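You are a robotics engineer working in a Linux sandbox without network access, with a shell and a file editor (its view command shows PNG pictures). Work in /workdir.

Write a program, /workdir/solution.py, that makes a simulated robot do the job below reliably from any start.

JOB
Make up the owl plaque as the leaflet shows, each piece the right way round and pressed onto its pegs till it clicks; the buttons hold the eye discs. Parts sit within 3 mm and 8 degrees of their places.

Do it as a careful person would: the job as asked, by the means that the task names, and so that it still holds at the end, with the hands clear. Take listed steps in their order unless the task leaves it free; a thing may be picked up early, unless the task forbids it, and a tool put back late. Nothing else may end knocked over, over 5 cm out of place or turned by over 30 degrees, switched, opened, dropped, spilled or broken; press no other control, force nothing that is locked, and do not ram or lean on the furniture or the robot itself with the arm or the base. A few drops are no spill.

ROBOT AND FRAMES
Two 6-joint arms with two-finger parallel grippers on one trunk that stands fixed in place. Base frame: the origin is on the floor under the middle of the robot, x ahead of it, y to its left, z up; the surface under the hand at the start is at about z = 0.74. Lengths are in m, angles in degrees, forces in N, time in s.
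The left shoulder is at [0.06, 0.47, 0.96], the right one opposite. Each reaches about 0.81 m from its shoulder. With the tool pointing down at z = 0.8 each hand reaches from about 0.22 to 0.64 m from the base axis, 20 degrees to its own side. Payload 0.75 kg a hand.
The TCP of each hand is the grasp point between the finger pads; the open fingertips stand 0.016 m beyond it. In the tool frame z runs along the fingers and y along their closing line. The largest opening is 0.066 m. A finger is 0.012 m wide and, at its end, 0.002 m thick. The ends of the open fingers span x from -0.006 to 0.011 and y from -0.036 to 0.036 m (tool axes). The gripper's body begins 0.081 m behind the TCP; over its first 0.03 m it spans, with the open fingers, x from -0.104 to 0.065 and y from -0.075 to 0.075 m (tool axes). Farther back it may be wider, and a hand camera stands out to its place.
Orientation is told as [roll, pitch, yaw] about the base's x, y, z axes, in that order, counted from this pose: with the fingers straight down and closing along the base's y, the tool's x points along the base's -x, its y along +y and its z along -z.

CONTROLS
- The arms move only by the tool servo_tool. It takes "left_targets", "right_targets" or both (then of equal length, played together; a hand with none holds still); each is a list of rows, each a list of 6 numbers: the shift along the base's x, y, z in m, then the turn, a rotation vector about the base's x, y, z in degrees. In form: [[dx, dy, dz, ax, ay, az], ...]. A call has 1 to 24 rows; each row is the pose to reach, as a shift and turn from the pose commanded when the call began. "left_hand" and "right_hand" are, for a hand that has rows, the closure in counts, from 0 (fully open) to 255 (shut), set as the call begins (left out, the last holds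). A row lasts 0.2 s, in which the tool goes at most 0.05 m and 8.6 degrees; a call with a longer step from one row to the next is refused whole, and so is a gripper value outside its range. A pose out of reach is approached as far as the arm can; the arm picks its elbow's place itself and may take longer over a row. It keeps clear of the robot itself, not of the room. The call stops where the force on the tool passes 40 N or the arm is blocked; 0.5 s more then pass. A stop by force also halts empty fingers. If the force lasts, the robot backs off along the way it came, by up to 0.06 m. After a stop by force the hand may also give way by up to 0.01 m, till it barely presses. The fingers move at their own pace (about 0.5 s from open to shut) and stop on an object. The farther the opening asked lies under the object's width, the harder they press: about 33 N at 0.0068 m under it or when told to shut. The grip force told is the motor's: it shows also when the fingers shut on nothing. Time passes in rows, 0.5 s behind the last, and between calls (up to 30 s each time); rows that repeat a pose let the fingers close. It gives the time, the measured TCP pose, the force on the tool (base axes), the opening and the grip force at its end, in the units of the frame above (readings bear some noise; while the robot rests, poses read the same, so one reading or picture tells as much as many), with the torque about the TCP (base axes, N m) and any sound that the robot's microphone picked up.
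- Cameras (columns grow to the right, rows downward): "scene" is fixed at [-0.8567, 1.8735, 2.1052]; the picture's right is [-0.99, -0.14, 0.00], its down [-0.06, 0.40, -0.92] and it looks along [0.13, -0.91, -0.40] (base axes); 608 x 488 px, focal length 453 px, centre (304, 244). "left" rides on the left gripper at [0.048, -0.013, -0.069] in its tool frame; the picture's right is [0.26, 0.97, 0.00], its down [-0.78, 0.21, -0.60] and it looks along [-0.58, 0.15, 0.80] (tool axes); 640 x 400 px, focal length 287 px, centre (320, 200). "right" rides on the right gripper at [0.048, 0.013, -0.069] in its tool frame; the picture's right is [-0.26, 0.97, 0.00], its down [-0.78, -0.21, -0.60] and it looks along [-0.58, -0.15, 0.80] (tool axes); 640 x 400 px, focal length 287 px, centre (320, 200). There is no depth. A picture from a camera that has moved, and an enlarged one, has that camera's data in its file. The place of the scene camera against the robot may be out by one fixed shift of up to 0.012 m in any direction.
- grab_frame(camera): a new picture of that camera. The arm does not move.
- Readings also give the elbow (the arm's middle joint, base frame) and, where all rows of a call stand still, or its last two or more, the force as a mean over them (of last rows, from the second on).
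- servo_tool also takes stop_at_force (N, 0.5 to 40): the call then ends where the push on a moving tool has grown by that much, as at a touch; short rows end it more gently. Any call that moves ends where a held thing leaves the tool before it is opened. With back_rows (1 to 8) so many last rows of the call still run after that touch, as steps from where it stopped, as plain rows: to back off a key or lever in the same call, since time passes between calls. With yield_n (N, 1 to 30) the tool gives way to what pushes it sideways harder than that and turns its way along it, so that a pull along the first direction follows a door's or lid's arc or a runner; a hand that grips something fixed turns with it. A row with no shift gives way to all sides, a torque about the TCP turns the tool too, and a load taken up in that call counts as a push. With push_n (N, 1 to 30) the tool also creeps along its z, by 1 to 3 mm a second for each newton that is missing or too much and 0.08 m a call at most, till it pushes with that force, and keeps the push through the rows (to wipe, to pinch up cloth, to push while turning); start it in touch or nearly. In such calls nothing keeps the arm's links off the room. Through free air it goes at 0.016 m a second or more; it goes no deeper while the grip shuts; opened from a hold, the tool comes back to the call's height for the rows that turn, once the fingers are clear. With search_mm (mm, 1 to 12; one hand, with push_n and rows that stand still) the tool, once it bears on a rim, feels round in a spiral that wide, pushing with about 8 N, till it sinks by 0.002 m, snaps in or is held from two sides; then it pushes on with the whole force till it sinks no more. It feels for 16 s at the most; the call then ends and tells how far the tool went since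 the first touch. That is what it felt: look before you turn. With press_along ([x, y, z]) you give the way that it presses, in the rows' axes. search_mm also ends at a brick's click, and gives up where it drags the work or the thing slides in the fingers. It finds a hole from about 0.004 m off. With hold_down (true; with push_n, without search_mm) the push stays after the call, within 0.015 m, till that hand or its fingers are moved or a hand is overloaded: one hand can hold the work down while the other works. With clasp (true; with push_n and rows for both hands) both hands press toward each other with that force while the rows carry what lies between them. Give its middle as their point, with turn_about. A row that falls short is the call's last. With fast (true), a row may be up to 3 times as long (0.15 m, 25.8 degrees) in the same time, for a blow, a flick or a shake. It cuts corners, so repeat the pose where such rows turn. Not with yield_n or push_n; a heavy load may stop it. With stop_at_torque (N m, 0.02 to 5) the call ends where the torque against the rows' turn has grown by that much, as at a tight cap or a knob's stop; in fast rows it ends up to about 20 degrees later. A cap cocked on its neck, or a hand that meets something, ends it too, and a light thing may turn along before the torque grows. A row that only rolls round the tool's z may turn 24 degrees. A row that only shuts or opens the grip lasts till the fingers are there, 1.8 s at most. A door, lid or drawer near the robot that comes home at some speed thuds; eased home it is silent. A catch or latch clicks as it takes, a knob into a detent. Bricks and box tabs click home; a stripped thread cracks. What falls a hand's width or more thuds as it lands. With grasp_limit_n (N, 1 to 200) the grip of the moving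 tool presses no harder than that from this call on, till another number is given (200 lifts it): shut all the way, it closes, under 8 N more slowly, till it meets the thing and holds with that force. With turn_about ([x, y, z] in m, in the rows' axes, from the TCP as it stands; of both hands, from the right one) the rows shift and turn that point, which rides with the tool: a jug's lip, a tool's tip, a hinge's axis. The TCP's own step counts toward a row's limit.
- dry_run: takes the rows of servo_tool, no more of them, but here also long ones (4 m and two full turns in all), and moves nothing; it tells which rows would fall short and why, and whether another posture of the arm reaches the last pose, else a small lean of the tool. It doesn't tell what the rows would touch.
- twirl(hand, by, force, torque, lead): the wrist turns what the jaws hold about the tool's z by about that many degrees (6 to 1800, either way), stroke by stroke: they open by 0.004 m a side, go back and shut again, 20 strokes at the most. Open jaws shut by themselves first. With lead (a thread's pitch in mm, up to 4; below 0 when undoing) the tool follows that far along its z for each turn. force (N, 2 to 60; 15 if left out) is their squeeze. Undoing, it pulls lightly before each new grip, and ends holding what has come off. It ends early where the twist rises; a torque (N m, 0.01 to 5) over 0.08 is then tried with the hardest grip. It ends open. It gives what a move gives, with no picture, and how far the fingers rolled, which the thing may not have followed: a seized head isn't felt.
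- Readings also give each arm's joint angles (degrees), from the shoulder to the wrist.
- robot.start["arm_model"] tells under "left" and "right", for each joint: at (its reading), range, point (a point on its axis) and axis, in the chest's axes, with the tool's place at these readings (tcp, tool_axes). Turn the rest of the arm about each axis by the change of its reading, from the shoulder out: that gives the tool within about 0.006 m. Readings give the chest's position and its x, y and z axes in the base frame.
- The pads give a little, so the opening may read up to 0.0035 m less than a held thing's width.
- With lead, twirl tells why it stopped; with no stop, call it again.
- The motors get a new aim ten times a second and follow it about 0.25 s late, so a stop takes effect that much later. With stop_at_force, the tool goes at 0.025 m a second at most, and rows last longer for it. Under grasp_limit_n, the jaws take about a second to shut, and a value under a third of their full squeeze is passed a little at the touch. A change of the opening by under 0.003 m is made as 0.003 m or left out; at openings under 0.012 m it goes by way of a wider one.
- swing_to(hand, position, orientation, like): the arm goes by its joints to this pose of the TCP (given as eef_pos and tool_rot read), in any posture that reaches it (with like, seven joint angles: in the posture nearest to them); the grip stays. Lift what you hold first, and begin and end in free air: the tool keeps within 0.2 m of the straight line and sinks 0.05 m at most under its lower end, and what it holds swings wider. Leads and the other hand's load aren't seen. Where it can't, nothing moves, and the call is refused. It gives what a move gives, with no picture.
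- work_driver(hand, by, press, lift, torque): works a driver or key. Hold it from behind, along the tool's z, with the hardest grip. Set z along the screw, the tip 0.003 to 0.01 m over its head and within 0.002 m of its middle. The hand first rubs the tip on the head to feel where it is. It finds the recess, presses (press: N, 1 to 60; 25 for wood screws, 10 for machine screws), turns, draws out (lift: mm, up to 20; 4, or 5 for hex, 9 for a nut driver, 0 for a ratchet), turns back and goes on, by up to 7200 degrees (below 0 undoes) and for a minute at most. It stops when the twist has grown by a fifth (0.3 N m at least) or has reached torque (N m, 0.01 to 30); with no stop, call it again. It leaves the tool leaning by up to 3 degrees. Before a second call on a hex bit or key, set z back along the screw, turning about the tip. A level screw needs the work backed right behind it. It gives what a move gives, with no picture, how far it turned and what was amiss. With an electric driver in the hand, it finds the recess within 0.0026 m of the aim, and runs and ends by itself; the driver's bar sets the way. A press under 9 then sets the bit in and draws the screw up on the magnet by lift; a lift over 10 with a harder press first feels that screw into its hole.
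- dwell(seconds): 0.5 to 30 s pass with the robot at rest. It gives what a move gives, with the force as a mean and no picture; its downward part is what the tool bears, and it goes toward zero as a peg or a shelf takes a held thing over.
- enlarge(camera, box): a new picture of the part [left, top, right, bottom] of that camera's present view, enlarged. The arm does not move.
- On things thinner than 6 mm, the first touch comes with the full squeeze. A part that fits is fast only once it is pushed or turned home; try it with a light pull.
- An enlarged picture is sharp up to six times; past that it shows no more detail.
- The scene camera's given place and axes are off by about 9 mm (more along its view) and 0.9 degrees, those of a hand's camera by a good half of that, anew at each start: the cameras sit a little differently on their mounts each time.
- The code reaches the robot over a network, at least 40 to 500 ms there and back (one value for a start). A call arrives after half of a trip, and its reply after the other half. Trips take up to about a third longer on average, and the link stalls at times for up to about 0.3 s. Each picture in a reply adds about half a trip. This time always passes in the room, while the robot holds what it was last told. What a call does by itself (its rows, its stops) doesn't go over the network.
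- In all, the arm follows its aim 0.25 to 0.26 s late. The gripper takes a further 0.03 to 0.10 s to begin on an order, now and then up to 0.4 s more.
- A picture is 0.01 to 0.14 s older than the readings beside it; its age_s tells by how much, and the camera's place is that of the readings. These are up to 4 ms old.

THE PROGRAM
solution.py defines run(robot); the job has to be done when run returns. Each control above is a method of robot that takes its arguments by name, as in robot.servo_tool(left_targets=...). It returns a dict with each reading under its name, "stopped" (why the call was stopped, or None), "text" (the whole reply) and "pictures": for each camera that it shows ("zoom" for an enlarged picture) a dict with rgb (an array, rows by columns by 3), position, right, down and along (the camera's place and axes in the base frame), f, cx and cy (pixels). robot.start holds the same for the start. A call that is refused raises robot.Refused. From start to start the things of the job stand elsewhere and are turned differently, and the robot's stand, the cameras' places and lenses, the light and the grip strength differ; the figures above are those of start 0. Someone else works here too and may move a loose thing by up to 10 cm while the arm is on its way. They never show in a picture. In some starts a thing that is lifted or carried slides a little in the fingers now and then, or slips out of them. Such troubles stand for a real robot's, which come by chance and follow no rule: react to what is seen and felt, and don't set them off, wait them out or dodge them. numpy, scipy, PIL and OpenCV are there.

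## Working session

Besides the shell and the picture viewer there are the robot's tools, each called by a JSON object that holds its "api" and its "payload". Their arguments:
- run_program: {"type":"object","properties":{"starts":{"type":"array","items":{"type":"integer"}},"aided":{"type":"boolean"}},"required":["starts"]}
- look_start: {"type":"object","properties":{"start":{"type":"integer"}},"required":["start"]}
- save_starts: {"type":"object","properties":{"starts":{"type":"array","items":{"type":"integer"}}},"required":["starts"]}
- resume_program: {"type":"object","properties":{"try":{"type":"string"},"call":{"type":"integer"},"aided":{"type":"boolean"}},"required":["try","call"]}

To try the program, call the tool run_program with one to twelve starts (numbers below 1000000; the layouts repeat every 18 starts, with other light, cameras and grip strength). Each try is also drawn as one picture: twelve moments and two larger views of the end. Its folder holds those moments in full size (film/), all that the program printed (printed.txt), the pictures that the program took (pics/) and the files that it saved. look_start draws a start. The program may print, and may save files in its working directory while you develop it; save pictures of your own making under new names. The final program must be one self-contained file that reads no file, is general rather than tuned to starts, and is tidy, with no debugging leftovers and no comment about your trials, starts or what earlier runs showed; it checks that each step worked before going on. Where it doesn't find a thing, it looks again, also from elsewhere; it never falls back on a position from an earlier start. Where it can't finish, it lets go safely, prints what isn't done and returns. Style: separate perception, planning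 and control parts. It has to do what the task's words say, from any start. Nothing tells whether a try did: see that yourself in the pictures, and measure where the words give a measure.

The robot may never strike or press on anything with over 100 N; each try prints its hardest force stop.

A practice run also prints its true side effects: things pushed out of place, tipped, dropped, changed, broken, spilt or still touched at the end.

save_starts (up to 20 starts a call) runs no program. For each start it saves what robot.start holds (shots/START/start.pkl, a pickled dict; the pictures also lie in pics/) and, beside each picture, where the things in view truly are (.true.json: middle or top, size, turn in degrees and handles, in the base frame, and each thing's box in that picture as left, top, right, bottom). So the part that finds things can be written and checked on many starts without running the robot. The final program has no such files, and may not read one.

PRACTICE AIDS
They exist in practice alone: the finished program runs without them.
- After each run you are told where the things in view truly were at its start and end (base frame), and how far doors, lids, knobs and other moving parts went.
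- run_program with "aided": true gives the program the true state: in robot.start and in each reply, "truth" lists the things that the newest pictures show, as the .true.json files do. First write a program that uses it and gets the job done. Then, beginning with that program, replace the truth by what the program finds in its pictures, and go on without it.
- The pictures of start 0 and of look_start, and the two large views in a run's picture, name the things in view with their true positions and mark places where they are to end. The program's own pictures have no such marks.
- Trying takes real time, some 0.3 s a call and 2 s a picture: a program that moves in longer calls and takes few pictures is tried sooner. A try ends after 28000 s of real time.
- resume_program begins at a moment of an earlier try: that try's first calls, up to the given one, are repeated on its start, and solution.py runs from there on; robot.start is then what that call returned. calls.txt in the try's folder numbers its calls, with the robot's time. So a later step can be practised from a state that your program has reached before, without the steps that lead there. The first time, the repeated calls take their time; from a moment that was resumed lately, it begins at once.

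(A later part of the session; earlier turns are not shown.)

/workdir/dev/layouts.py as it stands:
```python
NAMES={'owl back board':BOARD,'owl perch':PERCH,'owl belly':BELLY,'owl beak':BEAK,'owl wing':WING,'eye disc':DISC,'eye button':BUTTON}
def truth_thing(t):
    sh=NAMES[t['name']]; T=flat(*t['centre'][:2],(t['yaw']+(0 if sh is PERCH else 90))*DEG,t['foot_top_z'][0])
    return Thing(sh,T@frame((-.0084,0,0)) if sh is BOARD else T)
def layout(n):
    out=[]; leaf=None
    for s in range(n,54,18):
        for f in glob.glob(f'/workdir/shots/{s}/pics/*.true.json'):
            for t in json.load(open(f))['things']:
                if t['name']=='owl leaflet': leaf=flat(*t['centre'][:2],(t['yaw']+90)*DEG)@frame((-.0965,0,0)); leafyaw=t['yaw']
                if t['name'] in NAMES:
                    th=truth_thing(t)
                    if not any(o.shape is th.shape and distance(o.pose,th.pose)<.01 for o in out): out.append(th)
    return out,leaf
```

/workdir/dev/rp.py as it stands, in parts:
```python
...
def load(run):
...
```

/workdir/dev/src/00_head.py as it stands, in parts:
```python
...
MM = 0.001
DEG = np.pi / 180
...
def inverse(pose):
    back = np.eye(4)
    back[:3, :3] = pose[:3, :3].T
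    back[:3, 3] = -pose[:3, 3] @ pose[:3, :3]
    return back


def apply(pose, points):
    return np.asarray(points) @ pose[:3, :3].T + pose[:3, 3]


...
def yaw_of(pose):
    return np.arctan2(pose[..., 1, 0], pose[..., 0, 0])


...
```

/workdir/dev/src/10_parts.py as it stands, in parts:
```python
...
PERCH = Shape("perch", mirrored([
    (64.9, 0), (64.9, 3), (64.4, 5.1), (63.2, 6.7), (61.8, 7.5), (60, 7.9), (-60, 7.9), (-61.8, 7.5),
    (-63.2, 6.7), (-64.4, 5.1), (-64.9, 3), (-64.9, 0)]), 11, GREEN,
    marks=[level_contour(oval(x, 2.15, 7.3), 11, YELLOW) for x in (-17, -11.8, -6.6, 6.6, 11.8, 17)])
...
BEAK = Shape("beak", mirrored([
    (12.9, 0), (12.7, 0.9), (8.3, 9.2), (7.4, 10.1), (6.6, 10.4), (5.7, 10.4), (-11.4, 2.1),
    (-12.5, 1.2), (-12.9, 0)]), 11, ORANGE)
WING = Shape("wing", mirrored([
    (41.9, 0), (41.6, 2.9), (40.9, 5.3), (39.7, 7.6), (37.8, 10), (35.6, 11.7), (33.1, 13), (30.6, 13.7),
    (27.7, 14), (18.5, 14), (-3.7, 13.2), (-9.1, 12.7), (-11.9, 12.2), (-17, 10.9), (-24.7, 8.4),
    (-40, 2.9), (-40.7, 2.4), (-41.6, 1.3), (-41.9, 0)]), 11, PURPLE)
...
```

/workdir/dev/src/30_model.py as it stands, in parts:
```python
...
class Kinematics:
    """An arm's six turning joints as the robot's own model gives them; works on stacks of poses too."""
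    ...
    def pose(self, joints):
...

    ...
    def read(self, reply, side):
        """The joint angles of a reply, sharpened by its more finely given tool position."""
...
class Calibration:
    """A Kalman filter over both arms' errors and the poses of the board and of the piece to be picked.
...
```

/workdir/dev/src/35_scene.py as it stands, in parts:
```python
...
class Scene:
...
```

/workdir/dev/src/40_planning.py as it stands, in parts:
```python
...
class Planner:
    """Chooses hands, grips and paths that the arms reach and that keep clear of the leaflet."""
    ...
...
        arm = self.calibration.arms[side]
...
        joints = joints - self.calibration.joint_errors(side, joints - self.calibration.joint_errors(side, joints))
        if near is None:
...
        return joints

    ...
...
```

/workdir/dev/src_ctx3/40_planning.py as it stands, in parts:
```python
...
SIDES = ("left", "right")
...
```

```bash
        self.twists[:, :3, :3] = np.cross(np.eye(3), self.axes[:, None])
        self.twists[:, :3, 3] = np.cross(self.points, self.axes)
        self.tool = chest @ frame(model["tcp"], Rotation.from_matrix(np.array(model["tool_axes"]).T).as_rotvec())
        self.mount = inverse(self.tool) @ camera_pose(start["pictures"][side])

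    def _links(self, joints):
        angles = (joints - self.home)[..., None, None]
        turns = np.eye(4) + np.sin(angles) * self.twists + (1 - np.cos(angles)) * (self.twists @ self.twists)
        return list(itertools.accumulate(np.moveaxis(turns, -3, 0), np.matmul))

    def pose(self, joints):
        return self._links(joints)[-1] @ self.tool

    def jacobian(self, joints):
        links = np.stack(self._links(joints), axis=-3)
        tip = (links[..., -1:, :, :] @ self.tool)[..., :3, 3]
        axes, points = ((links[..., :3, :3] @ vectors[:, :, None])[..., 0] for vectors in (self.axes, self.points))
        return np.swapaxes(np.concatenate([np.cross(axes, tip - points - links[..., :3, 3]), axes], axis=-1), -1, -2)

    def guess(self, goal):
        """Rough joint angles, elbow up, for a pose with the fingers pointing down."""
        reach = goal[..., :3, 3] - 0.2 * goal[..., :3, 2] - self.points[self.SHOULDER]
        bearing, sense = np.arctan2(reach[..., 1], reach[..., 0]), np.sign(self.axes[0, 2])
        elbow = 2 * np.arccos(np.minimum(np.linalg.norm(reach, axis=-1) / 0.606, 0.98))
        return np.stack([sense * bearing, 1.3 - elbow / 2, elbow, 0 * elbow, 1.8 - elbow / 2,
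                         wrap(sense * (bearing - yaw_of(goal @ TOOL_DOWN)))], axis=-1)

    def solve(self, goal, joints):
        """Joint angles near the given ones that reach the pose; not numbers where none do."""
        scale = np.array([1, 1, 1, 0.2, 0.2, 0.2])
        for _ in range(10):
            error = gap_to(self.pose(joints), goal) * scale
            reached = np.linalg.norm(error, axis=-1, keepdims=True) < 1e-5
            if reached.all():
                break
            slopes = self.jacobian(joints) * scale[:, None]
            across = np.swapaxes(slopes, -1, -2)
            step = np.linalg.solve(across @ slopes + 1e-6 * np.eye(6), across @ error[..., None])[..., 0]
            joints = joints + step * 0.4 / np.maximum(np.abs(step).max(axis=-1, keepdims=True), 0.4)
        return np.where(reached, joints, np.nan)

'''+s[b:]
s=s.replace('''        self.last_posture = {side: arm.home for side, arm in arms.items()}
''','''        self.last_posture = {side: arm.home for side, arm in arms.items()}
        self.origins = {"board": flat(0, 0, 0), "piece": flat(0, 0, 0)}
''')
s=s.replace("np.exp(-np.linalg.norm(joints - self.last_posture[side]) / (25 * DEG))","np.exp(-np.linalg.norm(joints - self.last_posture[side], axis=-1, keepdims=True) / (25 * DEG))")
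s=s.replace("return flat(*(self.state if state is None else state)[self.SLOTS[name]])","return self.origins[name] @ flat(*(self.state if state is None else state)[self.SLOTS[name]], 0)")
s=s.replace('''    def restart(self, name, pose):
        slot = self.SLOTS[name]
        self.state[slot] = *pose[:2, 3], yaw_of(pose)
''','''    def restart(self, name, pose):
        """Forget what was known of a thing; from now on it is sought in the plane of this pose."""
        slot = self.SLOTS[name]
        self.origins[name], self.state[slot] = pose, 0
''')
s=s.replace('''            self.restart(name, found.pose)
''','''            self.restart(name, self.thing(name) @ flat(*jump, 0))
''')
s=s.replace('''        return 1.5 * self._doubt(view, lambda state: pose, self.SLOTS[view.side])[2:5] + [0.3 * MM, 0.05 * DEG, 0.05 * DEG]
''','''        doubt = self._doubt(view, lambda state: pose, self.SLOTS[view.side])
        return 1.5 * doubt[2:5] + [0.3 * MM, 0.05 * DEG, 0.05 * DEG]
''')
open(p,'w').write(s)
E
cat > 35_scene.py <<'E'
# ======================================================================================
# The scene
# ======================================================================================

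def hulls_of(things):
    return [apply(pose, shape.corners) for shape, pose in things]


def footprint(shape):
    return at_height(resample(shape.outline, 6 * MM)[0], 0)


def room_among(points, things):
    """Each point's distance from the nearest of the things."""
    room = np.full(points.shape[:-1], 0.05)
    for shape, pose in things:
        local = apply(inverse(pose), points)
        near = np.linalg.norm(local[..., :2], axis=-1) < shape.radius + 0.05
        room[near] = np.minimum(room[near], shape.room(local[near]))
    return room


def levelled(pose):
    return flat(*pose[:2, 3], yaw_of(pose))


def is_propped(pose):
    """Whether a piece lies on something else than the mat."""
    return pose[2, 3] > TABLE_Z + 2 * MM or tilt_of(pose) > 4 * DEG


class Scene:
    """Where the leaflet, the board and the pieces are, and which places have been filled."""
    MIDDLE, HALF_SIZE, CELL = (0.44, 0.0), (0.30, 0.56), 5 * MM
    GRID = grid_around(MIDDLE, HALF_SIZE, CELL)

    def __init__(self, calibration):
        self.calibration = calibration
        self.leaflet = None
        self.board_found = False
        self.loose, self.filled = [], []
        self.bare_mat = np.zeros(self.GRID.shape[:2], bool)
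        # The piece in the fingers, in the tool's axes, and its pose there since it was grasped or last slid.
        self.held = self.grasp = None

    @property
    def board(self):
        return self.calibration.thing("board")

    def seated(self):
        return [Thing(place.shape, self.board @ place.pose) for place in self.filled]

    def others(self, piece):
        return [thing for thing in self.loose if thing is not piece]

    def obstacles(self, piece=None):
        pegs = [Thing(shape, self.board @ pose) for shape, pose in PEGS]
        return [Thing(BOARD, self.board)] + pegs + self.seated() + self.others(piece)

    def missing(self, shape):
        """How many pieces of a shape are neither on the plaque nor known to lie anywhere."""
        return sum(place.shape is shape for place in PLACES) - sum(
            thing.shape is shape for thing in self.loose + self.filled)

    def on_bare_mat(self, points):
        cells = np.int32(np.round((points[..., :2] - self.GRID[0, 0]) / self.CELL))
        column, row = np.moveaxis(np.clip(cells, 0, np.array(self.bare_mat.shape[::-1]) - 1), -1, 0)
        return self.bare_mat[row, column]

    def _without_leaflet(self, view):
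        if self.leaflet is None:
            return view.refresh()
        depth, width, height = LEAFLET_SIZE
        corners = [(x, y, z) for x, z in ((0, 0), (depth / 3, height / 3)) for y in (-width / 2, width / 2)]
        return view.without([apply(self.leaflet, corners)], margin=0)

    def see_board(self, view):
        """Look for the board, where it was or anywhere else, and calibrate on it."""
        clear = view.without(hulls_of([Thing(self.held.shape, view.tool @ self.held.pose)] if self.held else []))
        if self.board_found:
            lean = self.calibration.lean(clear, self.board)
            found = track(clear.without(hulls_of(self.seated())), BOARD, self.board, lean, 0.12)
        else:
            lean = self.calibration.lean(clear, flat(*self.MIDDLE, 0))
            found = next(iter(find_all(clear, BOARD, self.MIDDLE, self.HALF_SIZE, lean)), None)
        if not convincing(found, seen=0.1 if self.board_found else 0.35):
            return False
        if not self.board_found:
            self.calibration.restart("board", levelled(found.pose))
        self.calibration.see_thing(clear, "board", found)
        self.board_found = True
        view.refresh()
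        return True

    def see_piece(self, view, piece):
        """Bring a loose piece up to date from this view and return it; one that is gone is forgotten."""
        self.loose = self.others(piece)
        clear = view.without(hulls_of(self.loose), margin=0)
        lean = self.calibration.lean(clear, piece.pose)
        if is_propped(piece.pose):
            found = fit([clear], piece.shape.seen_from, piece.pose,
                        lying_spread(piece.shape, lean + [0.5 * MM, 2 * DEG, 2 * DEG]))
        else:
            found = track(clear.without(hulls_of(self.seated()), margin=0), piece.shape, piece.pose, lean, 0.12)
        if not convincing(found):
            return None
        self.calibration.see_thing(clear, "piece", found)
        view.refresh()
        self.loose.append(Thing(piece.shape, self.calibration.thing("piece")))
        return self.loose[-1]

    def take(self, piece, pose_in_tool):
        self.loose = self.others(piece)
        self.held, self.grasp = Thing(piece.shape, pose_in_tool), pose_in_tool

    def see_held(self, view):
        """Bring the held piece's pose up to date; between the pads it may have slid or swung."""
        shape, tool = self.held.shape, view.refresh().tool

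        def settle(pose, spread, reach):
            found = fit([view], lambda eye: shape.seen_from(eye, lifted=True), tool @ pose,
                        np.r_[spread, 1e-4 if shape.round else 3 * DEG], reach)
            return found._replace(pose=inverse(tool) @ found.pose)

        firm = settle(self.grasp, [MM, MM, 0.3 * MM, DEG, DEG], 3 * MM)
        slides = [frame(FINGERTIP + (x, 0, z), (0, swing, 0)) @ frame(-FINGERTIP) for x, z, swing in (
            (0, 0, 0), (5 * MM, 0, 0), (-5 * MM, 0, 0), (0, 4 * MM, 0), (0, 0, 10 * DEG), (0, 0, -10 * DEG))]
        slid = max((settle(slide @ self.grasp, [5 * MM, 0.5 * MM, 3 * MM, DEG, 10 * DEG], 5 * MM)
                    for slide in slides), key=lambda found: found.agreement)
        found = slid if slid.agreement > firm.agreement + 0.1 else firm
        if found.agreement < 0.45:
            return False
        self.held = Thing(shape, found.pose)
        if found is slid:
            self.grasp = found.pose
        return True

    def see_seated(self, view, place):
        """Whether the view shows a piece at its place on the board."""
        seat = self.board @ place.pose
        clear = view.without(hulls_of(thing for thing in self.seated() if thing.shape is not DISC), margin=0)
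        found = fit([clear], place.shape.seen_from, seat, lying_spread(place.shape, [2 * MM, 2 * DEG, 2 * DEG]))
        step = step_between(seat, found.pose)
        return convincing(found) and np.linalg.norm(step[:2]) < 3 * MM and step[2] < 4 * MM and abs(step[5]) < 7 * DEG

    def take_stock(self, views):
        """Note the bare mat, and add the missing pieces that lie on it, each from the view that shows it best."""
        sightings = []
        for view in views:
            clear = self._without_leaflet(view.without(hulls_of(self.seated() + self.loose), margin=0))
            self.bare_mat |= clear.from_above(MAT, self.GRID, TABLE_Z) > 0
            lean = self.calibration.lean(clear, flat(*self.MIDDLE, 0))
            for shape in filter(self.missing, PIECES):
                for found in find_all(clear, shape, self.MIDDLE, self.HALF_SIZE, lean, self.missing(shape) + 2):
                    sightings.append((merit(found), Thing(shape, levelled(found.pose))))
        for _, thing in sorted(sightings, key=lambda sighting: -sighting[0]):
            room = room_among(apply(thing.pose, footprint(thing.shape)), self.obstacles())
            if self.missing(thing.shape) and room.min() > 2 * MM:
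                self.loose.append(thing)

    def find_fallen(self, views, shape, centre):
        """Add a missing piece that lies on or against other things near `centre`."""
        known = [thing for thing in self.loose + self.seated() if thing.shape is shape]
        for found in find_propped([self._without_leaflet(view) for view in views], shape, centre, 0.12):
            if self.missing(shape) and all(distance(found.pose, thing.pose) > 8 * MM for thing in known):
                self.loose.append(Thing(shape, found.pose if is_propped(found.pose) else levelled(found.pose)))
                return


E
cat > 40_planning.py <<'E'
# ======================================================================================
# Planning
# ======================================================================================

class Trouble(Exception):
    """A step did not work out."""


SIDES = ("left", "right")
TIP_CLEARANCE = 2.5 * MM
CARRY_HEIGHT = 48 * MM
# How much wider than a piece the fingers open to take it, and to let it go.
PICK_MARGIN, RELEASE_MARGIN = 14 * MM, 7 * MM
TILTS = np.array([0, 8, -8, 16, -16, 24, -24, 32]) * DEG


class Grip:
    """One hand's pinch on a piece, leaning about its closing line; `pose` is the tool's in the piece's axes."""

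    def __init__(self, side, pinch, tilt):
        self.side, self.pinch, self.tilt = side, pinch, tilt
        self.cost = (tilt / ((20 if tilt > 0 else 16) * DEG)) ** 2
        self.axes = flat(pinch.x, pinch.y, pinch.yaw, 0)
        pad = 3 * MM
        height = TIP_CLEARANCE + FINGERTIP_WIDTH / 2 * abs(np.sin(tilt)) + pad * np.cos(tilt)
        self.pose = self._pointing(height, FINGERTIP - [0, 0, pad])

    def _pointing(self, height, point):
        return raised(self.axes, height) @ frame(turn=(0, self.tilt, 0)) @ TOOL_DOWN @ frame(-point)

    def pressing(self, shape):
        """The tool's pose at which the shut fingertips' lowest corner touches the top of the piece."""
        return self._pointing(shape.height, FINGERTIP - [np.sign(self.tilt) * FINGERTIP_WIDTH / 2, 0, 0])

    def fingers(self, margin):
        """Points, in the piece's axes, that the fingertips sweep as they open by the margin."""
        half = self.pinch.width / 2
        section = [(half, 0), (half + margin / 2 + 1.5 * MM, 0), (half + margin / 2 + 5 * MM, 5 * MM)]
        return apply(self.axes, [(x, sign * y, TIP_CLEARANCE + z) for x in (-8 * MM, 0, 8 * MM)
                                 for y, z in section for sign in (1, -1)])


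GRIPS = {shape: [Grip(*way) for way in itertools.product(SIDES, PINCHES[shape], TILTS)] for shape in PIECES}

# A piece is taken at `source` (its pose, or an equal one) to `goal`: on the board if for a place, else on the mat.
Transfer = namedtuple("Transfer", "cost grip piece source goal place")


def viewpoint(target, yaw, tilt, way):
    """The tool's pose from which its fingers point at the target from this far away."""
    return frame(target, (0, 0, yaw)) @ frame(turn=(0, tilt, 0)) @ TOOL_DOWN @ frame((0, 0, -way))


def equal_poses(thing):
    """The poses, turned about its middle, in which a piece looks the same."""
    turns = np.arange(0, 360, 20 if thing.shape.round else 180 if thing.shape is PERCH else 360)
    return np.array([turned(thing.pose, turn * DEG) for turn in turns])


def penalty(value, good, bad):
    """0 on the good side of `good`, rising to 1 at `bad`, and endless beyond."""
    share = (value - good) / (bad - good)
    return np.where(share <= 1, np.maximum(share, 0) ** 2, np.inf)


class Planner:
    """Chooses hands, grips and paths that the arms reach and that keep clear of the leaflet."""
    RELAY_COST = 2.0
    SPOTS = grid_around((0.39, 0), (0.16, 0.34), 0.03).reshape(-1, 2)

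    def __init__(self, calibration, scene):
        self.calibration, self.scene = calibration, scene
        self.leaflet_margin = 30 * MM

    # ---- postures ----

    def _joints(self, side, tools, near=None):
        arm = self.calibration.arms[side]
        joints = arm.solve(tools, arm.guess(tools) if near is None else near)
        joints = joints - self.calibration.joint_errors(side, joints - self.calibration.joint_errors(side, joints))
        if near is None:
            joints[..., arm.ROLL] = wrap(joints[..., arm.ROLL])
        return joints

    def joints_for(self, side, tools, near=None):
        """The joint readings at which the tool truly stands at a pose."""
        joints = self._joints(side, tools, near)
        if np.isnan(joints).any():
            raise Trouble(f"a pose is out of the {side} arm's reach")
        return joints

    def _lowest_parts(self):
        """The fingertips and what they hold, in the tool's axes."""
        return np.vstack([FINGERTIP] + hulls_of([self.scene.held] if self.scene.held else []))

    def leaflet_room(self, tools):
        if self.scene.leaflet is None:
            return np.ones(tools.shape[:-2])
        points = np.vstack([GRIPPER_BODY, self._lowest_parts()] + finger_hulls(FULL_OPENING))
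        x, y, z = np.moveaxis(apply_each(inverse(self.scene.leaflet) @ tools, points), -1, 0)
        depth, width, height = LEAFLET_SIZE
        off_face = (z * depth - x * height) / np.hypot(depth, height)
        return np.max([off_face, np.abs(y) - width / 2, z - height], axis=0).min(axis=-1) - self.leaflet_margin

    def strain(self, side, tools):
        """How awkward poses are for an arm: 0 if easy, endless if out of reach or too near the leaflet."""
        arm, joints = self.calibration.arms[side], self._joints(side, tools)
        spare = np.minimum(joints - arm.limits[:, 0], arm.limits[:, 1] - joints).min(axis=-1)
        return (2 * penalty(self.leaflet_room(tools), 25 * MM, 0) + penalty(spare, 20 * DEG, 8 * DEG)
                + 3 * penalty(joints[..., arm.ELBOW], 60 * DEG, 20 * DEG)
                + penalty(joints[..., arm.PITCH], 100 * DEG, 114 * DEG)
                + 0.15 * penalty(np.abs(joints[..., arm.ROLL]), 0, np.pi))

    def views_of(self, side, target):
        """Near views of a point, turned and leaning differently."""
        views = []
        for yaws, tilts, way in (((-40, -20, 0), (0, 15), 0.16), ((100, 80, 60), (10, 20, 0), 0.10),
                                 ((-120, -100, -80), (10, 20, 0), 0.12), ((-20, 0, -50), (-12, 0, 20), 0.08)):
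            options = np.array([viewpoint(target, yaw * DEG * (1 if side == "left" else -1), tilt * DEG, way)
                                for tilt in tilts for yaw in yaws])
            views.extend(options[self.strain(side, options) < 1.5][:1])
        return views

    # ---- transfers ----

    def _grip_costs(self, grips, poses, obstacles, margin):
        """The cost of standing, with each grip, at a piece in each of the poses."""
        tools = poses @ np.array([grip.pose for grip in grips])[:, None]
        fingers = apply_each(poses, np.array([grip.fingers(margin) for grip in grips])[:, None])
        room = np.minimum(room_among(fingers, obstacles), 2 * (fingers[..., 2] - TABLE_Z))
        costs = 3 * penalty(room.min(axis=-1), 5 * MM, -4 * MM)
        for side in SIDES:
            usable = np.isfinite(costs) & np.array([grip.side == side for grip in grips])[:, None]
            costs[usable] += (self.strain(side, tools[usable])
                              + 0.2 * self.strain(side, raised(tools[usable], CARRY_HEIGHT)))
        return costs

    def _grip_options(self, thing, obstacles, margin):
        """For each grip, its cost at a piece and the equal pose in which it is least."""
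        poses = equal_poses(thing)
        costs = self._grip_costs(GRIPS[thing.shape], poses, obstacles, margin)
        return costs.min(axis=1), poses[costs.argmin(axis=1)]

    def free_spots(self, shape, obstacles):
        """Poses on the bare mat with room for a piece, by spot and by turn, and which of them are free."""
        poses = np.array([[flat(x, y, yaw * DEG) for yaw in range(0, 360, 30)] for x, y in self.SPOTS])
        points = apply_each(poses, footprint(shape))
        free = (room_among(points, obstacles).min(axis=-1) > 18 * MM) & self.scene.on_bare_mat(points).all(axis=-1)
        if self.scene.leaflet is not None:
            free &= apply(inverse(self.scene.leaflet), points)[..., 0].max(axis=-1) < -30 * MM
        return poses, free

    def _relay(self, piece, picking, sources, placing):
        """The best way to lay a piece where it can be taken up again for its place."""
        grips, obstacles = GRIPS[piece.shape], self.scene.obstacles(piece)
        poses, free = self.free_spots(piece.shape, obstacles)
        legs = []
        for costs, margin in (picking, RELEASE_MARGIN), (placing, PICK_MARGIN):
            totals = costs + [grip.cost for grip in grips]
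            few = np.argsort(totals)[:4]
            table = np.full((len(few),) + free.shape, np.inf)
            table[:, free] = totals[few, None] + self._grip_costs([grips[i] for i in few], poses[free], obstacles, margin)
            legs.append((few, table))
        (few, there), (_, onward) = legs
        onward = onward.min(axis=(0, 2))[:, None] if piece.shape.round else onward.min(axis=0)
        totals = there + onward + self.RELAY_COST
        index, spot, turn = np.unravel_index(totals.argmin(), totals.shape)
        return Transfer(totals.min(), grips[few[index]], piece, sources[few[index]], poses[spot, turn], None)

    def _route(self, piece, place):
        """The next move that brings a piece to its place, with the cost of the whole way."""
        grips, obstacles = GRIPS[piece.shape], self.scene.obstacles(piece)
        picking, sources = self._grip_options(piece, obstacles, PICK_MARGIN)
        placing, goals = self._grip_options(Thing(piece.shape, self.scene.board @ place.pose), obstacles, RELEASE_MARGIN)
        totals = picking + placing + [grip.cost for grip in grips]
        best = totals.argmin()
        routes = [Transfer(totals[best], grips[best], piece, sources[best], inverse(self.scene.board) @ goals[best], place)]
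        if totals[best] > self.RELAY_COST:
            routes.append(self._relay(piece, picking, sources, placing))
        return min(routes, key=lambda route: route.cost)

    def next_transfer(self, places):
        """Pair the loose pieces with these places, all for the same shape, and return the easiest move."""
        pieces = [piece for piece in self.scene.loose if piece.shape is places[0].shape]
        routes = [[self._route(piece, place) for place in places] for piece in pieces]
        pairing = min(([row[column] for row, column in zip(routes, order)]
                       for order in itertools.permutations(range(len(places)))),
                      key=lambda moves: sum(min(move.cost, 100) for move in moves))
        move = min(pairing, key=lambda option: option.cost)
        if move.cost == np.inf:
            raise Trouble(f"neither arm can take the {places[0].shape.name} to its place")
        return move

    def spot_for_held(self, side, tool):
        """The nearest easy pose on the mat for the piece in a hand."""
        shape, pose = self.scene.held
        poses, free = self.free_spots(shape, self.scene.obstacles())
        tools = poses[free] @ inverse(pose)
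        costs = self.strain(side, tools) + np.linalg.norm(gap_to(tools, tool) * [5, 5, 5, 0.3, 0.3, 0.3], axis=-1)
        if not np.isfinite(costs).any():
            raise Trouble(f"there is no room to lay the {shape.name} down")
        return poses[free][costs.argmin()]

    # ---- paths ----

    def line(self, side, start, tool):
        """Joint rows that take the tool straight to a near pose."""
        origin = self.calibration.tool(side, start)
        step = step_between(origin, tool)
        count = int(np.linalg.norm(step[:3]) / (15 * MM)) + 1
        return self.joints_for(side, np.array([nudge(origin, step * (k + 1) / count) for k in range(count)]),
                               np.tile(start, (count, 1)))

    def path(self, side, start, goal):
        """Joint rows from one posture to another, drawn back towards the robot if the leaflet asks for it."""
        best = -np.inf, None
        for back in np.arange(0, 0.2, 0.04):
            stops = [start, goal] if back == 0 else [
                start, self._drawn_back(side, start, back), self._drawn_back(side, goal, back), goal]
            rows = np.vstack([self._leg(side, *ends) for ends in itertools.pairwise(stops)])
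            room = self.leaflet_room(self.calibration.tool(side, np.vstack([start, rows])))
            if room.min() >= min(room[0], room[-1], 15 * MM) - 2 * MM:
                return rows
            if room.min() > best[0]:
                best = room.min(), rows
        return best[1]

    def _drawn_back(self, side, joints, way):
        arm = self.calibration.arms[side]
        pose = arm.pose(joints)
        moved = arm.solve(frame((-min(way, max(pose[0, 3] - 0.27, 0)), 0, way / 3)) @ pose, joints)
        return np.where(np.isnan(moved), joints, moved)

    def _leg(self, side, start, goal):
        """Rows that turn the joints evenly while the height of the hand's lowest point changes evenly too."""
        arm = self.calibration.arms[side]
        poses = arm.pose(np.linspace(start, goal, 9))
        steps = gap_to(poses[:-1], poses[1:])
        count = int(8 * max(np.linalg.norm(steps[:, :3], axis=1).max() / 0.033,
                            np.linalg.norm(steps[:, 3:], axis=1).max() / (7.5 * DEG))) + 1
        rows = np.linspace(start, goal, count + 1)
        heights = apply_each(self.calibration.tool(side, rows), self._lowest_parts())[..., 2].min(axis=1)
        poses = arm.pose(rows)
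        poses[:, 2, 3] += np.linspace(heights[0], heights[-1], count + 1) - heights
        level = arm.solve(poses, rows)
        return np.where(np.isnan(level), rows, level)[1:]


E
cat > 50_control.py <<'E'
# ======================================================================================
# Control
# ======================================================================================

class Hand:
    """One arm and its gripper.

    A joint comes to rest short of its aim, by its slack against the way it went plus a droop that
    changes with the posture. The hand learns the droop as it moves and aims past its goal by both.
    """
    SLACK = np.array([0.12, 0.75, 0.28, 0.15, 0.14, 0.12]) * DEG
    # A joint is turned back only for an error larger than this.
    LEAST_REVERSAL = np.array([0.04, 0.12, 0.04, 0.06, 0.06, 0.08]) * DEG
    STIFFNESS = np.array([3, 4.7, 6.5, 1.5, 3, 1]) / DEG

    def __init__(self, robot, side, calibration):
        self.robot, self.side, self.calibration = robot, side, calibration
        self.arm = calibration.arms[side]
        self.clicks = 0
        self._note(robot.start)
        self.aim, self.droop, self.sense = self.joints, np.zeros(6), np.ones(6)
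        self.mat = np.float32([140, 152, 130])

    @property
    def tool(self):
        return self.calibration.tool(self.side, self.joints)

    def _note(self, reply):
        self.joints = self.arm.read(reply, self.side)
        self.opening = reply[self.side + "_gripper_width"]
        self.clicks += any(sound in str(reply.get("heard")) for sound in ("snap", "click"))

    def look(self, reply=None):
        """A new view, with the fingers masked out."""
        picture = (reply or self.robot.grab_frame(camera=self.side))["pictures"][self.side]
        self.joints = self.arm.solve(camera_pose(picture) @ inverse(self.arm.mount), self.joints)
        self.calibration.arrive(self.side, self.joints)
        view = View(picture, self.side, self.joints, self.calibration, self.mat)
        self.mat = view.mat
        return view.without([apply(view.tool, hull) for hull in finger_hulls(self.opening)], margin=3)

    def _rows(self, aims):
        """The aims, with as many others in between as the longest allowed row asks for."""
        rows = []
        for first, last in itertools.pairwise([self.aim] + list(aims)):
            gap = gap_to(self.arm.pose(first), self.arm.pose(last))
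            count = int(max(np.linalg.norm(gap[:3]) / 0.045, np.linalg.norm(gap[3:]) / (8 * DEG))) + 1
            rows.extend(np.linspace(first, last, count + 1)[1:])
        return rows

    def _send(self, aims, **options):
        rows = self._rows(aims)
        for first in range(0, len(rows), 18):
            chunk = np.array(rows[first:first + 18])
            targets = gap_to(self.arm.pose(self.aim), self.arm.pose(chunk)) / [1, 1, 1, DEG, DEG, DEG]
            reply = self.robot.servo_tool(**{self.side + "_targets": targets.tolist()}, **options)
            self._note(reply)
            if reply["stopped"] or "out of reach" in reply["text"]:
                self.aim = self.joints
                raise Trouble(f"the {self.side} arm was stopped: {reply['stopped'] or 'out of reach'}")
            self.aim = chunk[-1]

    def _learn(self, turning_points):
        lag, way = self.aim - self.joints, (self.joints - turning_points) * self.sense
        gain = np.interp(way, [0.1 * DEG, 0.3 * DEG, 10 * DEG], [0, 0.35, 0.9])
        self.droop = self.droop + gain * (lag - self.sense * self.SLACK - self.droop)
        play = self.SLACK + 0.25 * DEG
        self.droop = np.clip(self.droop, lag - play, lag + play)

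    def follow(self, rows, in_touch=False):
        """Go through these postures, taking up each joint's slack where it turns back."""
        turning_points, farthest, aims = self.joints, self.joints, []
        for row in rows:
            turns = (row - farthest) * self.sense < -self.LEAST_REVERSAL
            self.sense, turning_points = np.where(turns, -self.sense, self.sense), np.where(turns, farthest, turning_points)
            farthest = np.where((row - farthest) * self.sense > 0, row, farthest)
            aims.append(row + self.droop + self.sense * self.SLACK)
        self._send(aims + aims[-1:] * (len(aims) > 2))
        if not in_touch:
            self._learn(turning_points)

    def bear_down(self, posture, force):
        """Push straight down with about this force on what the tool touches in this posture."""
        true_posture = posture + self.calibration.joint_errors(self.side, posture)
        aim = posture + self.droop - force * self.arm.jacobian(true_posture)[2] / self.STIFFNESS
        aim[self.arm.SHOULDER] += self.SLACK[self.arm.SHOULDER]
        self._send([aim] * 2)

    def swing(self, joints):
        """Go to a posture through free air; this also makes the robot's own aim known again."""
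        pose, before = self.arm.pose(joints), self.joints
        angles = Rotation.from_matrix((pose @ TOOL_DOWN)[:3, :3]).as_euler("xyz", degrees=True)
        self._note(self.robot.swing_to(hand=self.side, position=pose[:3, 3].tolist(), orientation=angles.tolist(),
                                       like=np.insert(joints / DEG, 2, 0).tolist()))
        self.aim, self.sense = joints, np.where(joints < before, -1, 1)
        self._learn(before)

    def grip(self, opening):
        counts = int(round(255 * np.clip(1 - opening / FULL_OPENING, 0, 1)))
        self._send([self.aim] * 4, **{self.side + "_hand": counts})


E
cat > 60_job.py <<'E'
# ======================================================================================
# The job
# ======================================================================================

class Job:
    """Surveys the mat, then takes the pieces to their places one after another."""
    # Postures for the left hand (the right one's are mirrored): the tool's x, y and z, its yaw and its lean.
    LOOKOUTS = [(0.30, 0.28, 1.00, 0, 10), (0.45, 0.28, 0.98, 0, 0), (0.33, 0.05, 1.02, 0, 10)]
    OTHER_LOOKOUTS = [(0.27, 0.42, 0.95, -20, 15), (0.42, 0.42, 0.92, -50, 0), (0.38, 0.15, 0.92, 30, 0),
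                      (0.27, 0.12, 0.93, -20, 15)]
    REST = (0.30, 0.46, 1.00, 0, 0)
    # Where a piece is aimed, in turn, when it has come down on top of its pegs.
    AIMS = np.array([(0, 0), (0, 0), (0, 0), (1, 0), (-1, 0), (0, 1), (0, -1),
                     (1.3, 1.3), (-1.3, -1.3), (1.3, -1.3), (-1.3, 1.3)]) * MM
    PRESSING_FORCES = np.arange(10, 33, 3)
    TRIES_PER_PIECE = 7

    def __init__(self, robot):
        self.robot = robot
        self.calibration = Calibration({side: Kinematics(robot.start, side) for side in SIDES})
        self.scene = Scene(self.calibration)
        self.planner = Planner(self.calibration, self.scene)
        self.hands = {side: Hand(robot, side, self.calibration) for side in SIDES}
        self.hand = None
        self.last_seen = {}

    # ---- moving ----

    def posture(self, side, x, y, z, yaw, lean):
        mirror = 1 if side == "left" else -1
        return self.planner.joints_for(side, viewpoint((x, y * mirror, z), yaw * mirror * DEG, lean * DEG, 0))

    def use(self, side):
        """Work with this hand from now on, once the other is out of its way."""
        if self.hand not in (None, self.hands[side]):
            self.rest()
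        self.hand = self.hands[side]

    def rest(self):
        self.travel(self.posture(self.hand.side, *self.REST))

    def travel(self, joints):
        self.hand.follow(self.planner.path(self.hand.side, self.hand.joints, joints))

    def go(self, tool):
        self.travel(self.planner.joints_for(self.hand.side, tool))

    def steer(self, tool, tolerance=np.inf, in_touch=False):
        """A short straight move, repeated a few times until the tool stands within the tolerance."""
        for _ in range(4):
            self.hand.follow(self.planner.line(self.hand.side, self.hand.joints, tool), in_touch)
            if np.linalg.norm(gap_to(self.hand.tool, tool) * [1, 1, 0.6, 0.04, 0.04, 0.04]) < tolerance:
                return

    def rise(self):
        """Lift the hand straight up to the height at which it passes over everything on the mat."""
        tool = self.hand.tool
        self.steer(raised(tool, max(TABLE_Z + CARRY_HEIGHT + TIP_CLEARANCE - apply(tool, FINGERTIP)[2], 5 * MM)))

    def sink(self, tool, start):
        """Lower the tool in small steps from a height above a pose; returns the height at which it ends."""
        for height in np.r_[np.arange(start, 0.5 * MM, -2 * MM)[1:], 0]:
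            self.steer(raised(tool, height), in_touch=True)
            reached = gap_to(tool, self.hand.tool)[2]
            if reached > height + 3 * MM:
                break
        return reached

    # ---- looking ----

    def look_from(self, postures):
        views = []
        for joints in postures:
            self.travel(joints)
            views.append(self.hand.look())
            self.scene.see_board(views[-1])
        return views

    def look_over(self, side, lookouts):
        self.use(side)
        return self.look_from([self.posture(side, *lookout) for lookout in lookouts])

    def look_at(self, side, target):
        self.use(side)
        return self.look_from([self.planner.joints_for(side, tool) for tool in self.planner.views_of(side, target)])

    def survey(self):
        """Calibrate the cameras on the fingers and the arms on the board, and find everything."""
        for side, hand in self.hands.items():
            view = hand.look(self.robot.start)
            view.hidden[:] = 0
            self.calibration.see_fingers(view, find_fingers(view, hand.opening))
            hand.swing(self.posture(side, *self.REST))
        views = []
        for lookouts in self.LOOKOUTS, self.OTHER_LOOKOUTS:
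            for side in SIDES:
                views += self.look_over(side, lookouts)
            if self.scene.board_found:
                break
        else:
            raise Trouble("the back board was not found")
        for side in reversed(SIDES):
            self.scene.leaflet = find_leaflet([view.refresh() for view in views])
            self.look_at(side, self.scene.board[:3, 3])
        self.scene.leaflet = find_leaflet([view.refresh() for view in views])
        self.planner.leaflet_margin = 8 * MM
        self.scene.take_stock(views)

    def seek_near(self, shape, target):
        side = max(SIDES, key=lambda side: (len(self.planner.views_of(side, target)), side == self.hand.side))
        self.use(side)
        self.hand.grip(FULL_OPENING)
        views = self.look_at(side, target)
        self.scene.take_stock(views)
        if self.scene.missing(shape) and len(views) > 1:
            self.scene.find_fallen(views, shape, target[:2])

    def seek(self, shape):
        """Look for a missing piece where it was last seen, then all over the mat, then on the board."""
        if shape in self.last_seen:
            self.seek_near(shape, np.r_[self.last_seen[shape][:2, 3], TABLE_Z])
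        for lookouts, side in itertools.product((self.LOOKOUTS, self.OTHER_LOOKOUTS), SIDES):
            if self.scene.missing(shape):
                self.scene.take_stock(self.look_over(side, lookouts))
        if self.scene.missing(shape):
            self.seek_near(shape, self.scene.board[:3, 3])

    def sight(self):
        """Look at the held piece and the board; returns whether the board was seen."""
        view = self.hand.look()
        if not self.scene.see_held(view):
            raise Trouble(f"the {self.scene.held.shape.name} does not sit in the fingers as it should")
        return self.scene.see_board(view)

    # ---- handling pieces ----

    def pick(self, move):
        """Take up a piece; returns False, with the scene brought up to date, if it has been moved."""
        grip, piece = move.grip, Thing(move.piece.shape, move.source)
        self.scene.loose = self.scene.others(move.piece) + [piece]
        self.calibration.restart("piece", piece.pose)
        self.last_seen[piece.shape] = piece.pose
        self.use(grip.side)
        self.go(raised(piece.pose @ grip.pose, CARRY_HEIGHT))
        self.hand.grip(grip.pinch.width + PICK_MARGIN)
        for height, tolerance in (14 * MM, 2 * MM), (0, 1.2 * MM), (None, None):
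            before, piece = piece, self.scene.see_piece(self.hand.look(), piece)
            if piece is None or np.linalg.norm(step_between(before.pose, piece.pose) * [1, 1, 1, 0, 0, 0.05]) > 15 * MM:
                self.rise()
                return False
            if height is not None:
                self.steer(raised(piece.pose @ grip.pose, height), tolerance)
        self.hand.grip(0)
        if not -5 * MM < self.hand.opening - grip.pinch.width < 2 * MM:
            self.scene.loose = self.scene.others(piece)
            raise Trouble(f"the fingers missed the {piece.shape.name}")
        in_tool = inverse(self.hand.tool) @ piece.pose
        self.scene.take(piece, frame((0, -(in_tool @ grip.axes)[1, 3], 0)) @ in_tool)
        self.rise()
        return True

    def release(self):
        """Open the fingers a little and lift them off; returns the piece where it was let go."""
        shape, pose = self.scene.held
        piece = Thing(shape, self.hand.tool @ pose)
        self.hand.grip(self.hand.opening + 2 * MM + RELEASE_MARGIN)
        self.scene.held, self.last_seen[shape] = None, piece.pose
        self.rise()
        return piece

    def lay_down(self, pose):
        self.go(raised(pose, CARRY_HEIGHT) @ inverse(self.scene.held.pose))
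        self.sight()
        tool = pose @ inverse(self.scene.held.pose)
        self.steer(raised(tool, 5 * MM))
        self.sink(raised(tool, -MM), 6 * MM)
        piece = self.release()
        self.scene.loose.append(Thing(piece.shape, levelled(piece.pose)))

    def thread(self, move):
        """Lower the held piece onto its pegs; where it lands on top of them, lift it, look and try again."""
        def tool(height, aim=(0, 0)):
            return self.scene.board @ frame((*aim, height)) @ move.goal @ inverse(self.scene.held.pose)

        hover = max(CARRY_HEIGHT - move.goal[2, 3], move.place.peg_height + 22 * MM)
        for _ in range(3):
            expected = self.scene.board
            self.go(tool(hover))
            if not self.sight():
                raise Trouble("the board is not where it was")
            if distance(expected, self.scene.board) < 15 * MM:
                break
        over = move.place.peg_height + 3 * MM
        self.steer(tool(over + 5 * MM))
        for aim in self.AIMS:
            self.sight()
            self.steer(tool(over, aim), 1.5 * MM)
            if self.sink(tool(0, aim), over) < 3.5 * MM:
                return
            self.calibration.loosen("board")
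            self.steer(tool(over + 3 * MM))
        raise Trouble(f"the {move.place.shape.name} does not go onto its pegs")

    def press(self, move):
        """Press on the piece with the shut fingertips, harder and harder; returns whether it clicked."""
        tool = self.scene.board @ move.goal @ move.grip.pressing(move.place.shape)
        clicks = self.hand.clicks
        self.hand.grip(0)
        self.steer(raised(tool, 5 * MM), 1.5 * MM)
        self.sink(raised(tool, -2 * MM), 7 * MM)
        touching = self.hand.joints
        for force in self.PRESSING_FORCES:
            if self.hand.clicks > clicks:
                break
            self.hand.bear_down(touching, force)
        self.hand.bear_down(touching, 0)
        self.calibration.loosen("board")
        self.rise()
        return self.hand.clicks > clicks

    def inspect(self, place):
        view = self.hand.look()
        return self.scene.see_board(view) and self.scene.see_seated(view, place)

    def put_on(self, move):
        clicks = self.hand.clicks
        self.thread(move)
        self.release()
        self.calibration.loosen("board")
        for _ in range(3):
            if self.hand.clicks > clicks:
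                break
            if not self.inspect(move.place):
                raise Trouble(f"the {move.place.shape.name} is not at its place")
            if not move.place.clicks or self.press(move):
                break
        else:
            raise Trouble(f"the {move.place.shape.name} does not click")
        self.scene.filled.append(move.place)

    def recover(self):
        """After trouble: lift the hand clear and lay down what it still holds."""
        held = self.scene.held
        if held and self.hand.opening < 5 * MM:
            self.scene.held, self.last_seen[held.shape] = None, self.hand.tool @ held.pose
        elif not held:
            self.hand.grip(self.hand.opening + RELEASE_MARGIN)
        self.calibration.loosen("board")
        self.rise()
        self.hand.swing(self.planner.joints_for(self.hand.side, raised(self.hand.tool, 0.03), self.hand.joints))
        if self.scene.held:
            self.lay_down(self.planner.spot_for_held(self.hand.side, self.hand.tool))

    # ---- the whole ----

    def advance(self, places):
        """Bring one piece to one of these places, or nearer to it."""
        shape = places[0].shape
        if self.scene.missing(shape) >= len(places):
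            self.seek(shape)
        if self.scene.missing(shape) >= len(places):
            raise Trouble(f"no loose {shape.name} was found")
        move = self.planner.next_transfer(places)
        if not self.pick(move):
            return
        if move.place is None:
            self.lay_down(move.goal)
        else:
            self.put_on(move)

    def complete(self, step):
        """Fill the places of one step of the leaflet; returns whether that was done."""
        troubled = False
        for _ in range(self.TRIES_PER_PIECE * len(step)):
            try:
                if troubled:
                    self.recover()
                troubled = False
                self.advance([place for place in step if place not in self.scene.filled])
            except (Trouble, self.robot.Refused) as trouble:
                print(f"Trying again: {trouble}.")
                troubled = True
            if all(place in self.scene.filled for place in step):
                return True
        return False

    def run(self):
        self.survey()
        for step in STEPS:
            if not self.complete(step):
                self.recover()
                break
        self.rest()
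        undone = [place.shape.name for place in PLACES if place not in self.scene.filled]
        print("Not done: " + ", ".join(undone) + "." if undone else "The owl plaque is made up.")


def run(robot):
    Job(robot).run()
E
cd /workdir; cat > /tmp/t11.py <<'E'
exec(open('dev/dv.py').read()); exec(open('dev/layouts.py').read())
for n in range(18):
    things,leaf=layout(n); st=pickle.load(open(f'shots/{n}/start.pkl','rb'))
    cal=Calibration({s:Kinematics(st,s) for s in SIDES}); sc=Scene(cal); pl=Planner(cal,sc); sc.leaflet=leaf; pl.leaflet_margin=8*MM; sc.bare_mat[:]=True
    board=[t for t in things if t.shape is BOARD][0]; cal.restart('board',board.pose); sc.loose=[t for t in things if t is not board]
    t0=time.time(); out=[]
    for step in STEPS:
        for _ in range(5):
            places=[p for p in step if p not in sc.filled]
            if not places or not any(t.shape is step[0].shape for t in sc.loose): break
            try: m=pl.next_transfer(places)
            except Trouble as e: out.append('FAIL '+step[0].shape.name); break
            out.append(f'{step[0].shape.name[-4:]}:{m.grip.side[0]}{m.cost:.1f}/{m.grip.tilt/DEG:.0f}'+('' if m.place else '>(%.2f,%.2f)'%tuple(m.goal[:2,3])))
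            sc.loose=sc.others(m.piece)
            if m.place: sc.filled.append(m.place)
            else: sc.loose.append(Thing(m.piece.shape,m.goal))
    print(n,' '.join(out),'%.1fs'%(time.time()-t0))
E
python /tmp/t11.py
```

```text
0 erch:r0.0/0 elly:l0.0/0 wing:r0.1/0 wing:l0.3/-8 disc:r0.0/0 disc:l0.1/0 tton:r0.0/0 tton:r0.6/8 3.1s
1 erch:r2.1/0>(0.26,0.02) erch:l0.0/0 elly:l0.6/8 beak:l1.1/0 wing:l0.0/0 wing:r2.0/0>(0.23,-0.01) wing:l0.0/0 disc:l0.0/0 disc:l0.6/8 tton:l0.3/-8 tton:r2.3/24 13.7s
2 erch:r0.4/8 elly:l0.6/8 beak:l0.1/0 wing:r0.1/0 wing:l1.3/0 disc:l0.0/0 disc:r0.2/0 tton:r2.2/24 tton:r2.4/24 16.4s
3 erch:r0.0/0 elly:l0.0/0 beak:l0.6/-8 wing:r0.1/0 wing:l0.1/0 disc:l0.3/-8 disc:r0.5/8 tton:r0.8/8 tton:r2.4/24 12.3s
4 erch:r2.5/-24 elly:l0.1/0 beak:l0.3/-8 wing:l0.1/0 wing:r0.4/0 disc:r2.1/24 disc:r2.3/0>(0.26,-0.04) disc:l0.3/-8 tton:r0.9/16 tton:r2.3/0>(0.26,-0.04) tton:l0.3/-8 24.3s
5 erch:r0.0/0 elly:l0.1/0 beak:l0.6/0 wing:l0.1/0 wing:r0.2/0 disc:l0.0/0 disc:r0.4/8 tton:r0.4/8 tton:r1.9/24 1.5s
6 erch:r0.0/0 elly:l2.0/0>(0.23,-0.01) elly:r0.0/0 beak:l2.5/0>(0.29,0.02) beak:r0.3/-8 wing:r0.0/0 wing:l2.3/0>(0.23,0.02) wing:r0.3/-8 disc:r1.4/16 disc:l3.6/16>(0.23,-0.01) disc:r0.6/8 tton:r0.7/8 tton:r1.4/16 24.1s
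7 erch:r0.0/0 elly:l2.1/0>(0.23,0.02) elly:r0.0/0 beak:l2.7/8>(0.23,0.02) beak:r0.0/0 wing:r0.1/0 wing:l0.4/8 disc:r0.0/0 disc:l1.5/16 tton:r0.0/0 tton:r0.3/-8 8.9s
8 erch:r0.0/0 elly:l2.0/16 beak:l2.1/24 wing:r0.0/0 wing:l0.5/8 disc:r0.8/16 disc:r2.0/24 tton:r0.8/16 tton:r1.9/24 17.2s
9 erch:r0.0/0 elly:l0.1/0 beak:l0.3/8 wing:r0.1/0 wing:l0.1/0 disc:r0.0/0 disc:l0.3/-8 tton:r0.3/8 tton:l2.6/24 8.1s
10 erch:r0.0/0 elly:r0.4/8 wing:r0.1/0 FAIL wing disc:r0.0/0 disc:l2.3/-8>(0.29,-0.01) disc:r0.0/0 tton:r0.0/0 tton:r0.0/0 14.5s
11 erch:r4.6/0>(0.23,0.02) erch:l2.6/24 elly:l2.8/0>(0.23,-0.01) elly:r0.8/16 beak:l1.2/16 wing:r0.2/0 wing:l1.1/16 disc:r0.0/0 disc:r0.4/8 tton:r0.0/0 tton:r2.2/24 19.1s
12 erch:r0.0/0 elly:l2.1/0>(0.23,0.02) elly:r0.0/0 beak:l3.5/-16>(0.23,-0.01) beak:r0.0/0 wing:r0.0/0 wing:l1.4/8 disc:r0.0/0 disc:l1.8/24 tton:r0.0/0 tton:r1.2/16 8.5s
13 erch:r0.7/-8 elly:r0.7/8 beak:l2.1/0>(0.23,0.02) beak:r0.0/0 wing:r0.1/0 wing:l2.0/0>(0.23,0.02) wing:r0.0/0 disc:r0.0/0 disc:l1.7/16 tton:r0.0/0 6.7s
14 erch:r0.4/8 elly:l1.3/0 beak:l0.3/8 wing:l0.1/0 FAIL wing disc:l0.3/8 disc:r2.1/24 tton:r2.0/24 tton:r2.2/0>(0.26,-0.01) tton:l0.2/0 21.3s
15 erch:r0.0/0 elly:r1.2/16 beak:l5.3/24>(0.26,-0.01) beak:r0.0/0 wing:r0.1/0 wing:r0.4/-8 disc:r0.0/0 disc:l2.0/0>(0.26,-0.01) disc:r0.0/0 tton:r0.0/0 tton:r0.0/0 6.7s
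16 erch:r1.0/8 elly:r1.8/24 beak:l1.7/16 wing:r0.0/0 wing:l2.5/0>(0.23,0.05) wing:r0.4/-8 disc:r0.0/0 disc:l0.3/-8 tton:r0.1/0 tton:r0.2/0 6.1s
17 erch:r0.4/-8 elly:l0.1/0 beak:l0.0/0 wing:r0.0/0 wing:l0.1/0 disc:l0.1/0 disc:r0.5/8 tton:r0.3/8 4.4s
```

```bash
cd /workdir; cat > /tmp/t12.py <<'E'
exec(open('dev/dv.py').read()); exec(open('dev/layouts.py').read())
for n,shape in ((10,WING),(14,WING),(15,BEAK),(11,PERCH),(4,PERCH)):
    things,leaf=layout(n); st=pickle.load(open(f'shots/{n}/start.pkl','rb'))
    cal=Calibration({s:Kinematics(st,s) for s in SIDES}); sc=Scene(cal); pl=Planner(cal,sc); sc.leaflet=leaf; pl.leaflet_margin=0
    p=max((t for t in things if t.shape is shape),key=lambda t:t.pose[0,3])
    print(n,shape.name,p.pose[:2,3],yaw_of(p.pose)/DEG,'leaflet',leaf[:2,3],yaw_of(leaf)/DEG, 'rel',apply(inverse(leaf),p.pose[:3,3]))
    for g in GRIPS[shape]:
        tool=p.pose@g.pose; j=pl._joints(g.side,tool)
        if not np.isnan(j).any() and pl.leaflet_room(tool)>-.03: print('  ',g.side,round(g.pinch.yaw/DEG),round(g.tilt/DEG),'room %.0f'%(pl.leaflet_room(tool)/MM),j/DEG)
E
python /tmp/t12.py
```

```text
10 wing [0.59 0.15] -127.00000000000001 leaflet [ 0.59 -0.13] 0.0 rel [0.   0.28 0.  ]
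14 wing [ 0.66 -0.23] 163.0 leaflet [0.59 0.07] 0.0 rel [ 0.08 -0.3   0.  ]
   right 0 16 room 6 [  26.39   69.05   32.6   -11.91   66.99 -133.09]
   right 0 24 room 9 [  28.29   62.7    47.53  -20.92   54.22 -124.76]
   right 0 32 room 7 [  30.19   59.55   56.91  -33.06   45.54 -113.08]
   right 180 -16 room 9 [ 25.97  71.56  27.19 -11.52  69.82  45.82]
   right 180 -24 room 6 [ 27.87  63.74  44.87 -20.3   55.64  54.04]
15 beak [0.56 0.08] -177.00000000000003 leaflet [ 0.51 -0.2 ] 4.0 rel [0.07 0.28 0.  ]
   left 26 24 room -6 [  45.46   73.32   25.94  -23.94   75.21 -100.63]
   left 26 32 room -9 [ 47.88  71.21  32.97 -33.1   71.03 -93.57]
   left 206 -24 room -6 [ 44.88  74.39  23.24 -23.63  76.5   78.13]
   left -26 8 room -1 [  38.6    71.84   25.81   -2.25   74.63 -163.9 ]
   left -26 16 room 8 [  39.38   60.95   49.06   -5.51   54.7  -160.98]
   left -26 24 room 12 [  40.21   55.54   62.25  -10.94   39.66 -155.7 ]
   left -26 32 room 18 [  41.06   52.36   71.99  -21.69   26.56 -144.92]
   left 154 -16 room -14 [39.2  62.68 45.18 -5.28 56.92 18.54]
   left 154 -24 room 3 [ 40.02  56.54  59.59 -10.42  41.34  23.53]
11 perch [ 0.38 -0.38] 50.0 leaflet [ 0.64 -0.08] 0.0 rel [-0.25 -0.3   0.  ]
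   right 0 0 room 162 [ 16.61  23.7  123.37  -0.04  32.96 -33.4 ]
   right 0 8 room 146 [ 19.19  26.82 117.54  -6.06  42.72 -26.15]
   right 0 -8 room 178 [ 13.62  21.24 128.84  11.68  23.94 -46.87]
   right 0 16 room 131 [ 21.38  30.66 111.44  -9.61  52.46 -21.83]
   right 0 -16 room 184 [ 10.2   19.87 133.84  36.68  17.14 -74.19]
   right 0 24 room 117 [ 23.23  35.06 105.14 -11.99  62.05 -19.1 ]
   right 0 -24 room 184 [   6.36   19.84  138.24   76.28   16.77 -116.81]
   right 0 32 room 103 [ 24.77  39.9   98.69 -13.8   71.43 -17.35]
   right 180 0 room 182 [ 15.95  23.08 124.67   0.05  32.22 145.86]
   right 180 8 room 183 [ 12.86  20.85 130.04  12.41  23.17 131.65]
   right 180 -8 room 174 [ 18.62  26.01 118.91  -6.18  42.05 153.41]
   right 180 16 room 184 [  9.34  19.77 134.91  39.13  16.58 102.46]
   right 180 -16 room 162 [ 20.9   29.7  112.86  -9.79  51.87 157.87]
   right 180 24 room 184 [  5.41  20.07 139.15  79.58  16.91  58.84]
   right 180 -24 room 150 [ 22.82  33.98 106.6  -12.18  61.53 160.69]
   right 180 32 room 185 [  1.17  21.95 142.57 105.47  24.48  28.93]
4 perch [ 0.65 -0.25] 24.0 leaflet [0.62 0.07] -4.0 rel [ 0.05 -0.32  0.  ]
   right 0 -8 room 3 [20.23 72.54 24.23  0.54 75.3  -3.92]
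   right 0 -16 room 11 [20.03 60.69 49.22  1.34 54.18 -4.65]
   right 0 -24 room 27 [19.83 54.88 63.02  2.74 38.23 -6.01]
   right 180 8 room 24 [ 20.19  68.5   32.58   0.56  70.9  176.  ]
   right 180 16 room 33 [ 19.99  59.13  52.76   1.4   52.1  175.24]
   right 180 24 room 46 [ 19.78  53.93  65.56   2.88  36.55 173.79]
   right 180 32 room 58 [ 19.57  50.81  75.24   6.25  22.1  170.4 ]
```

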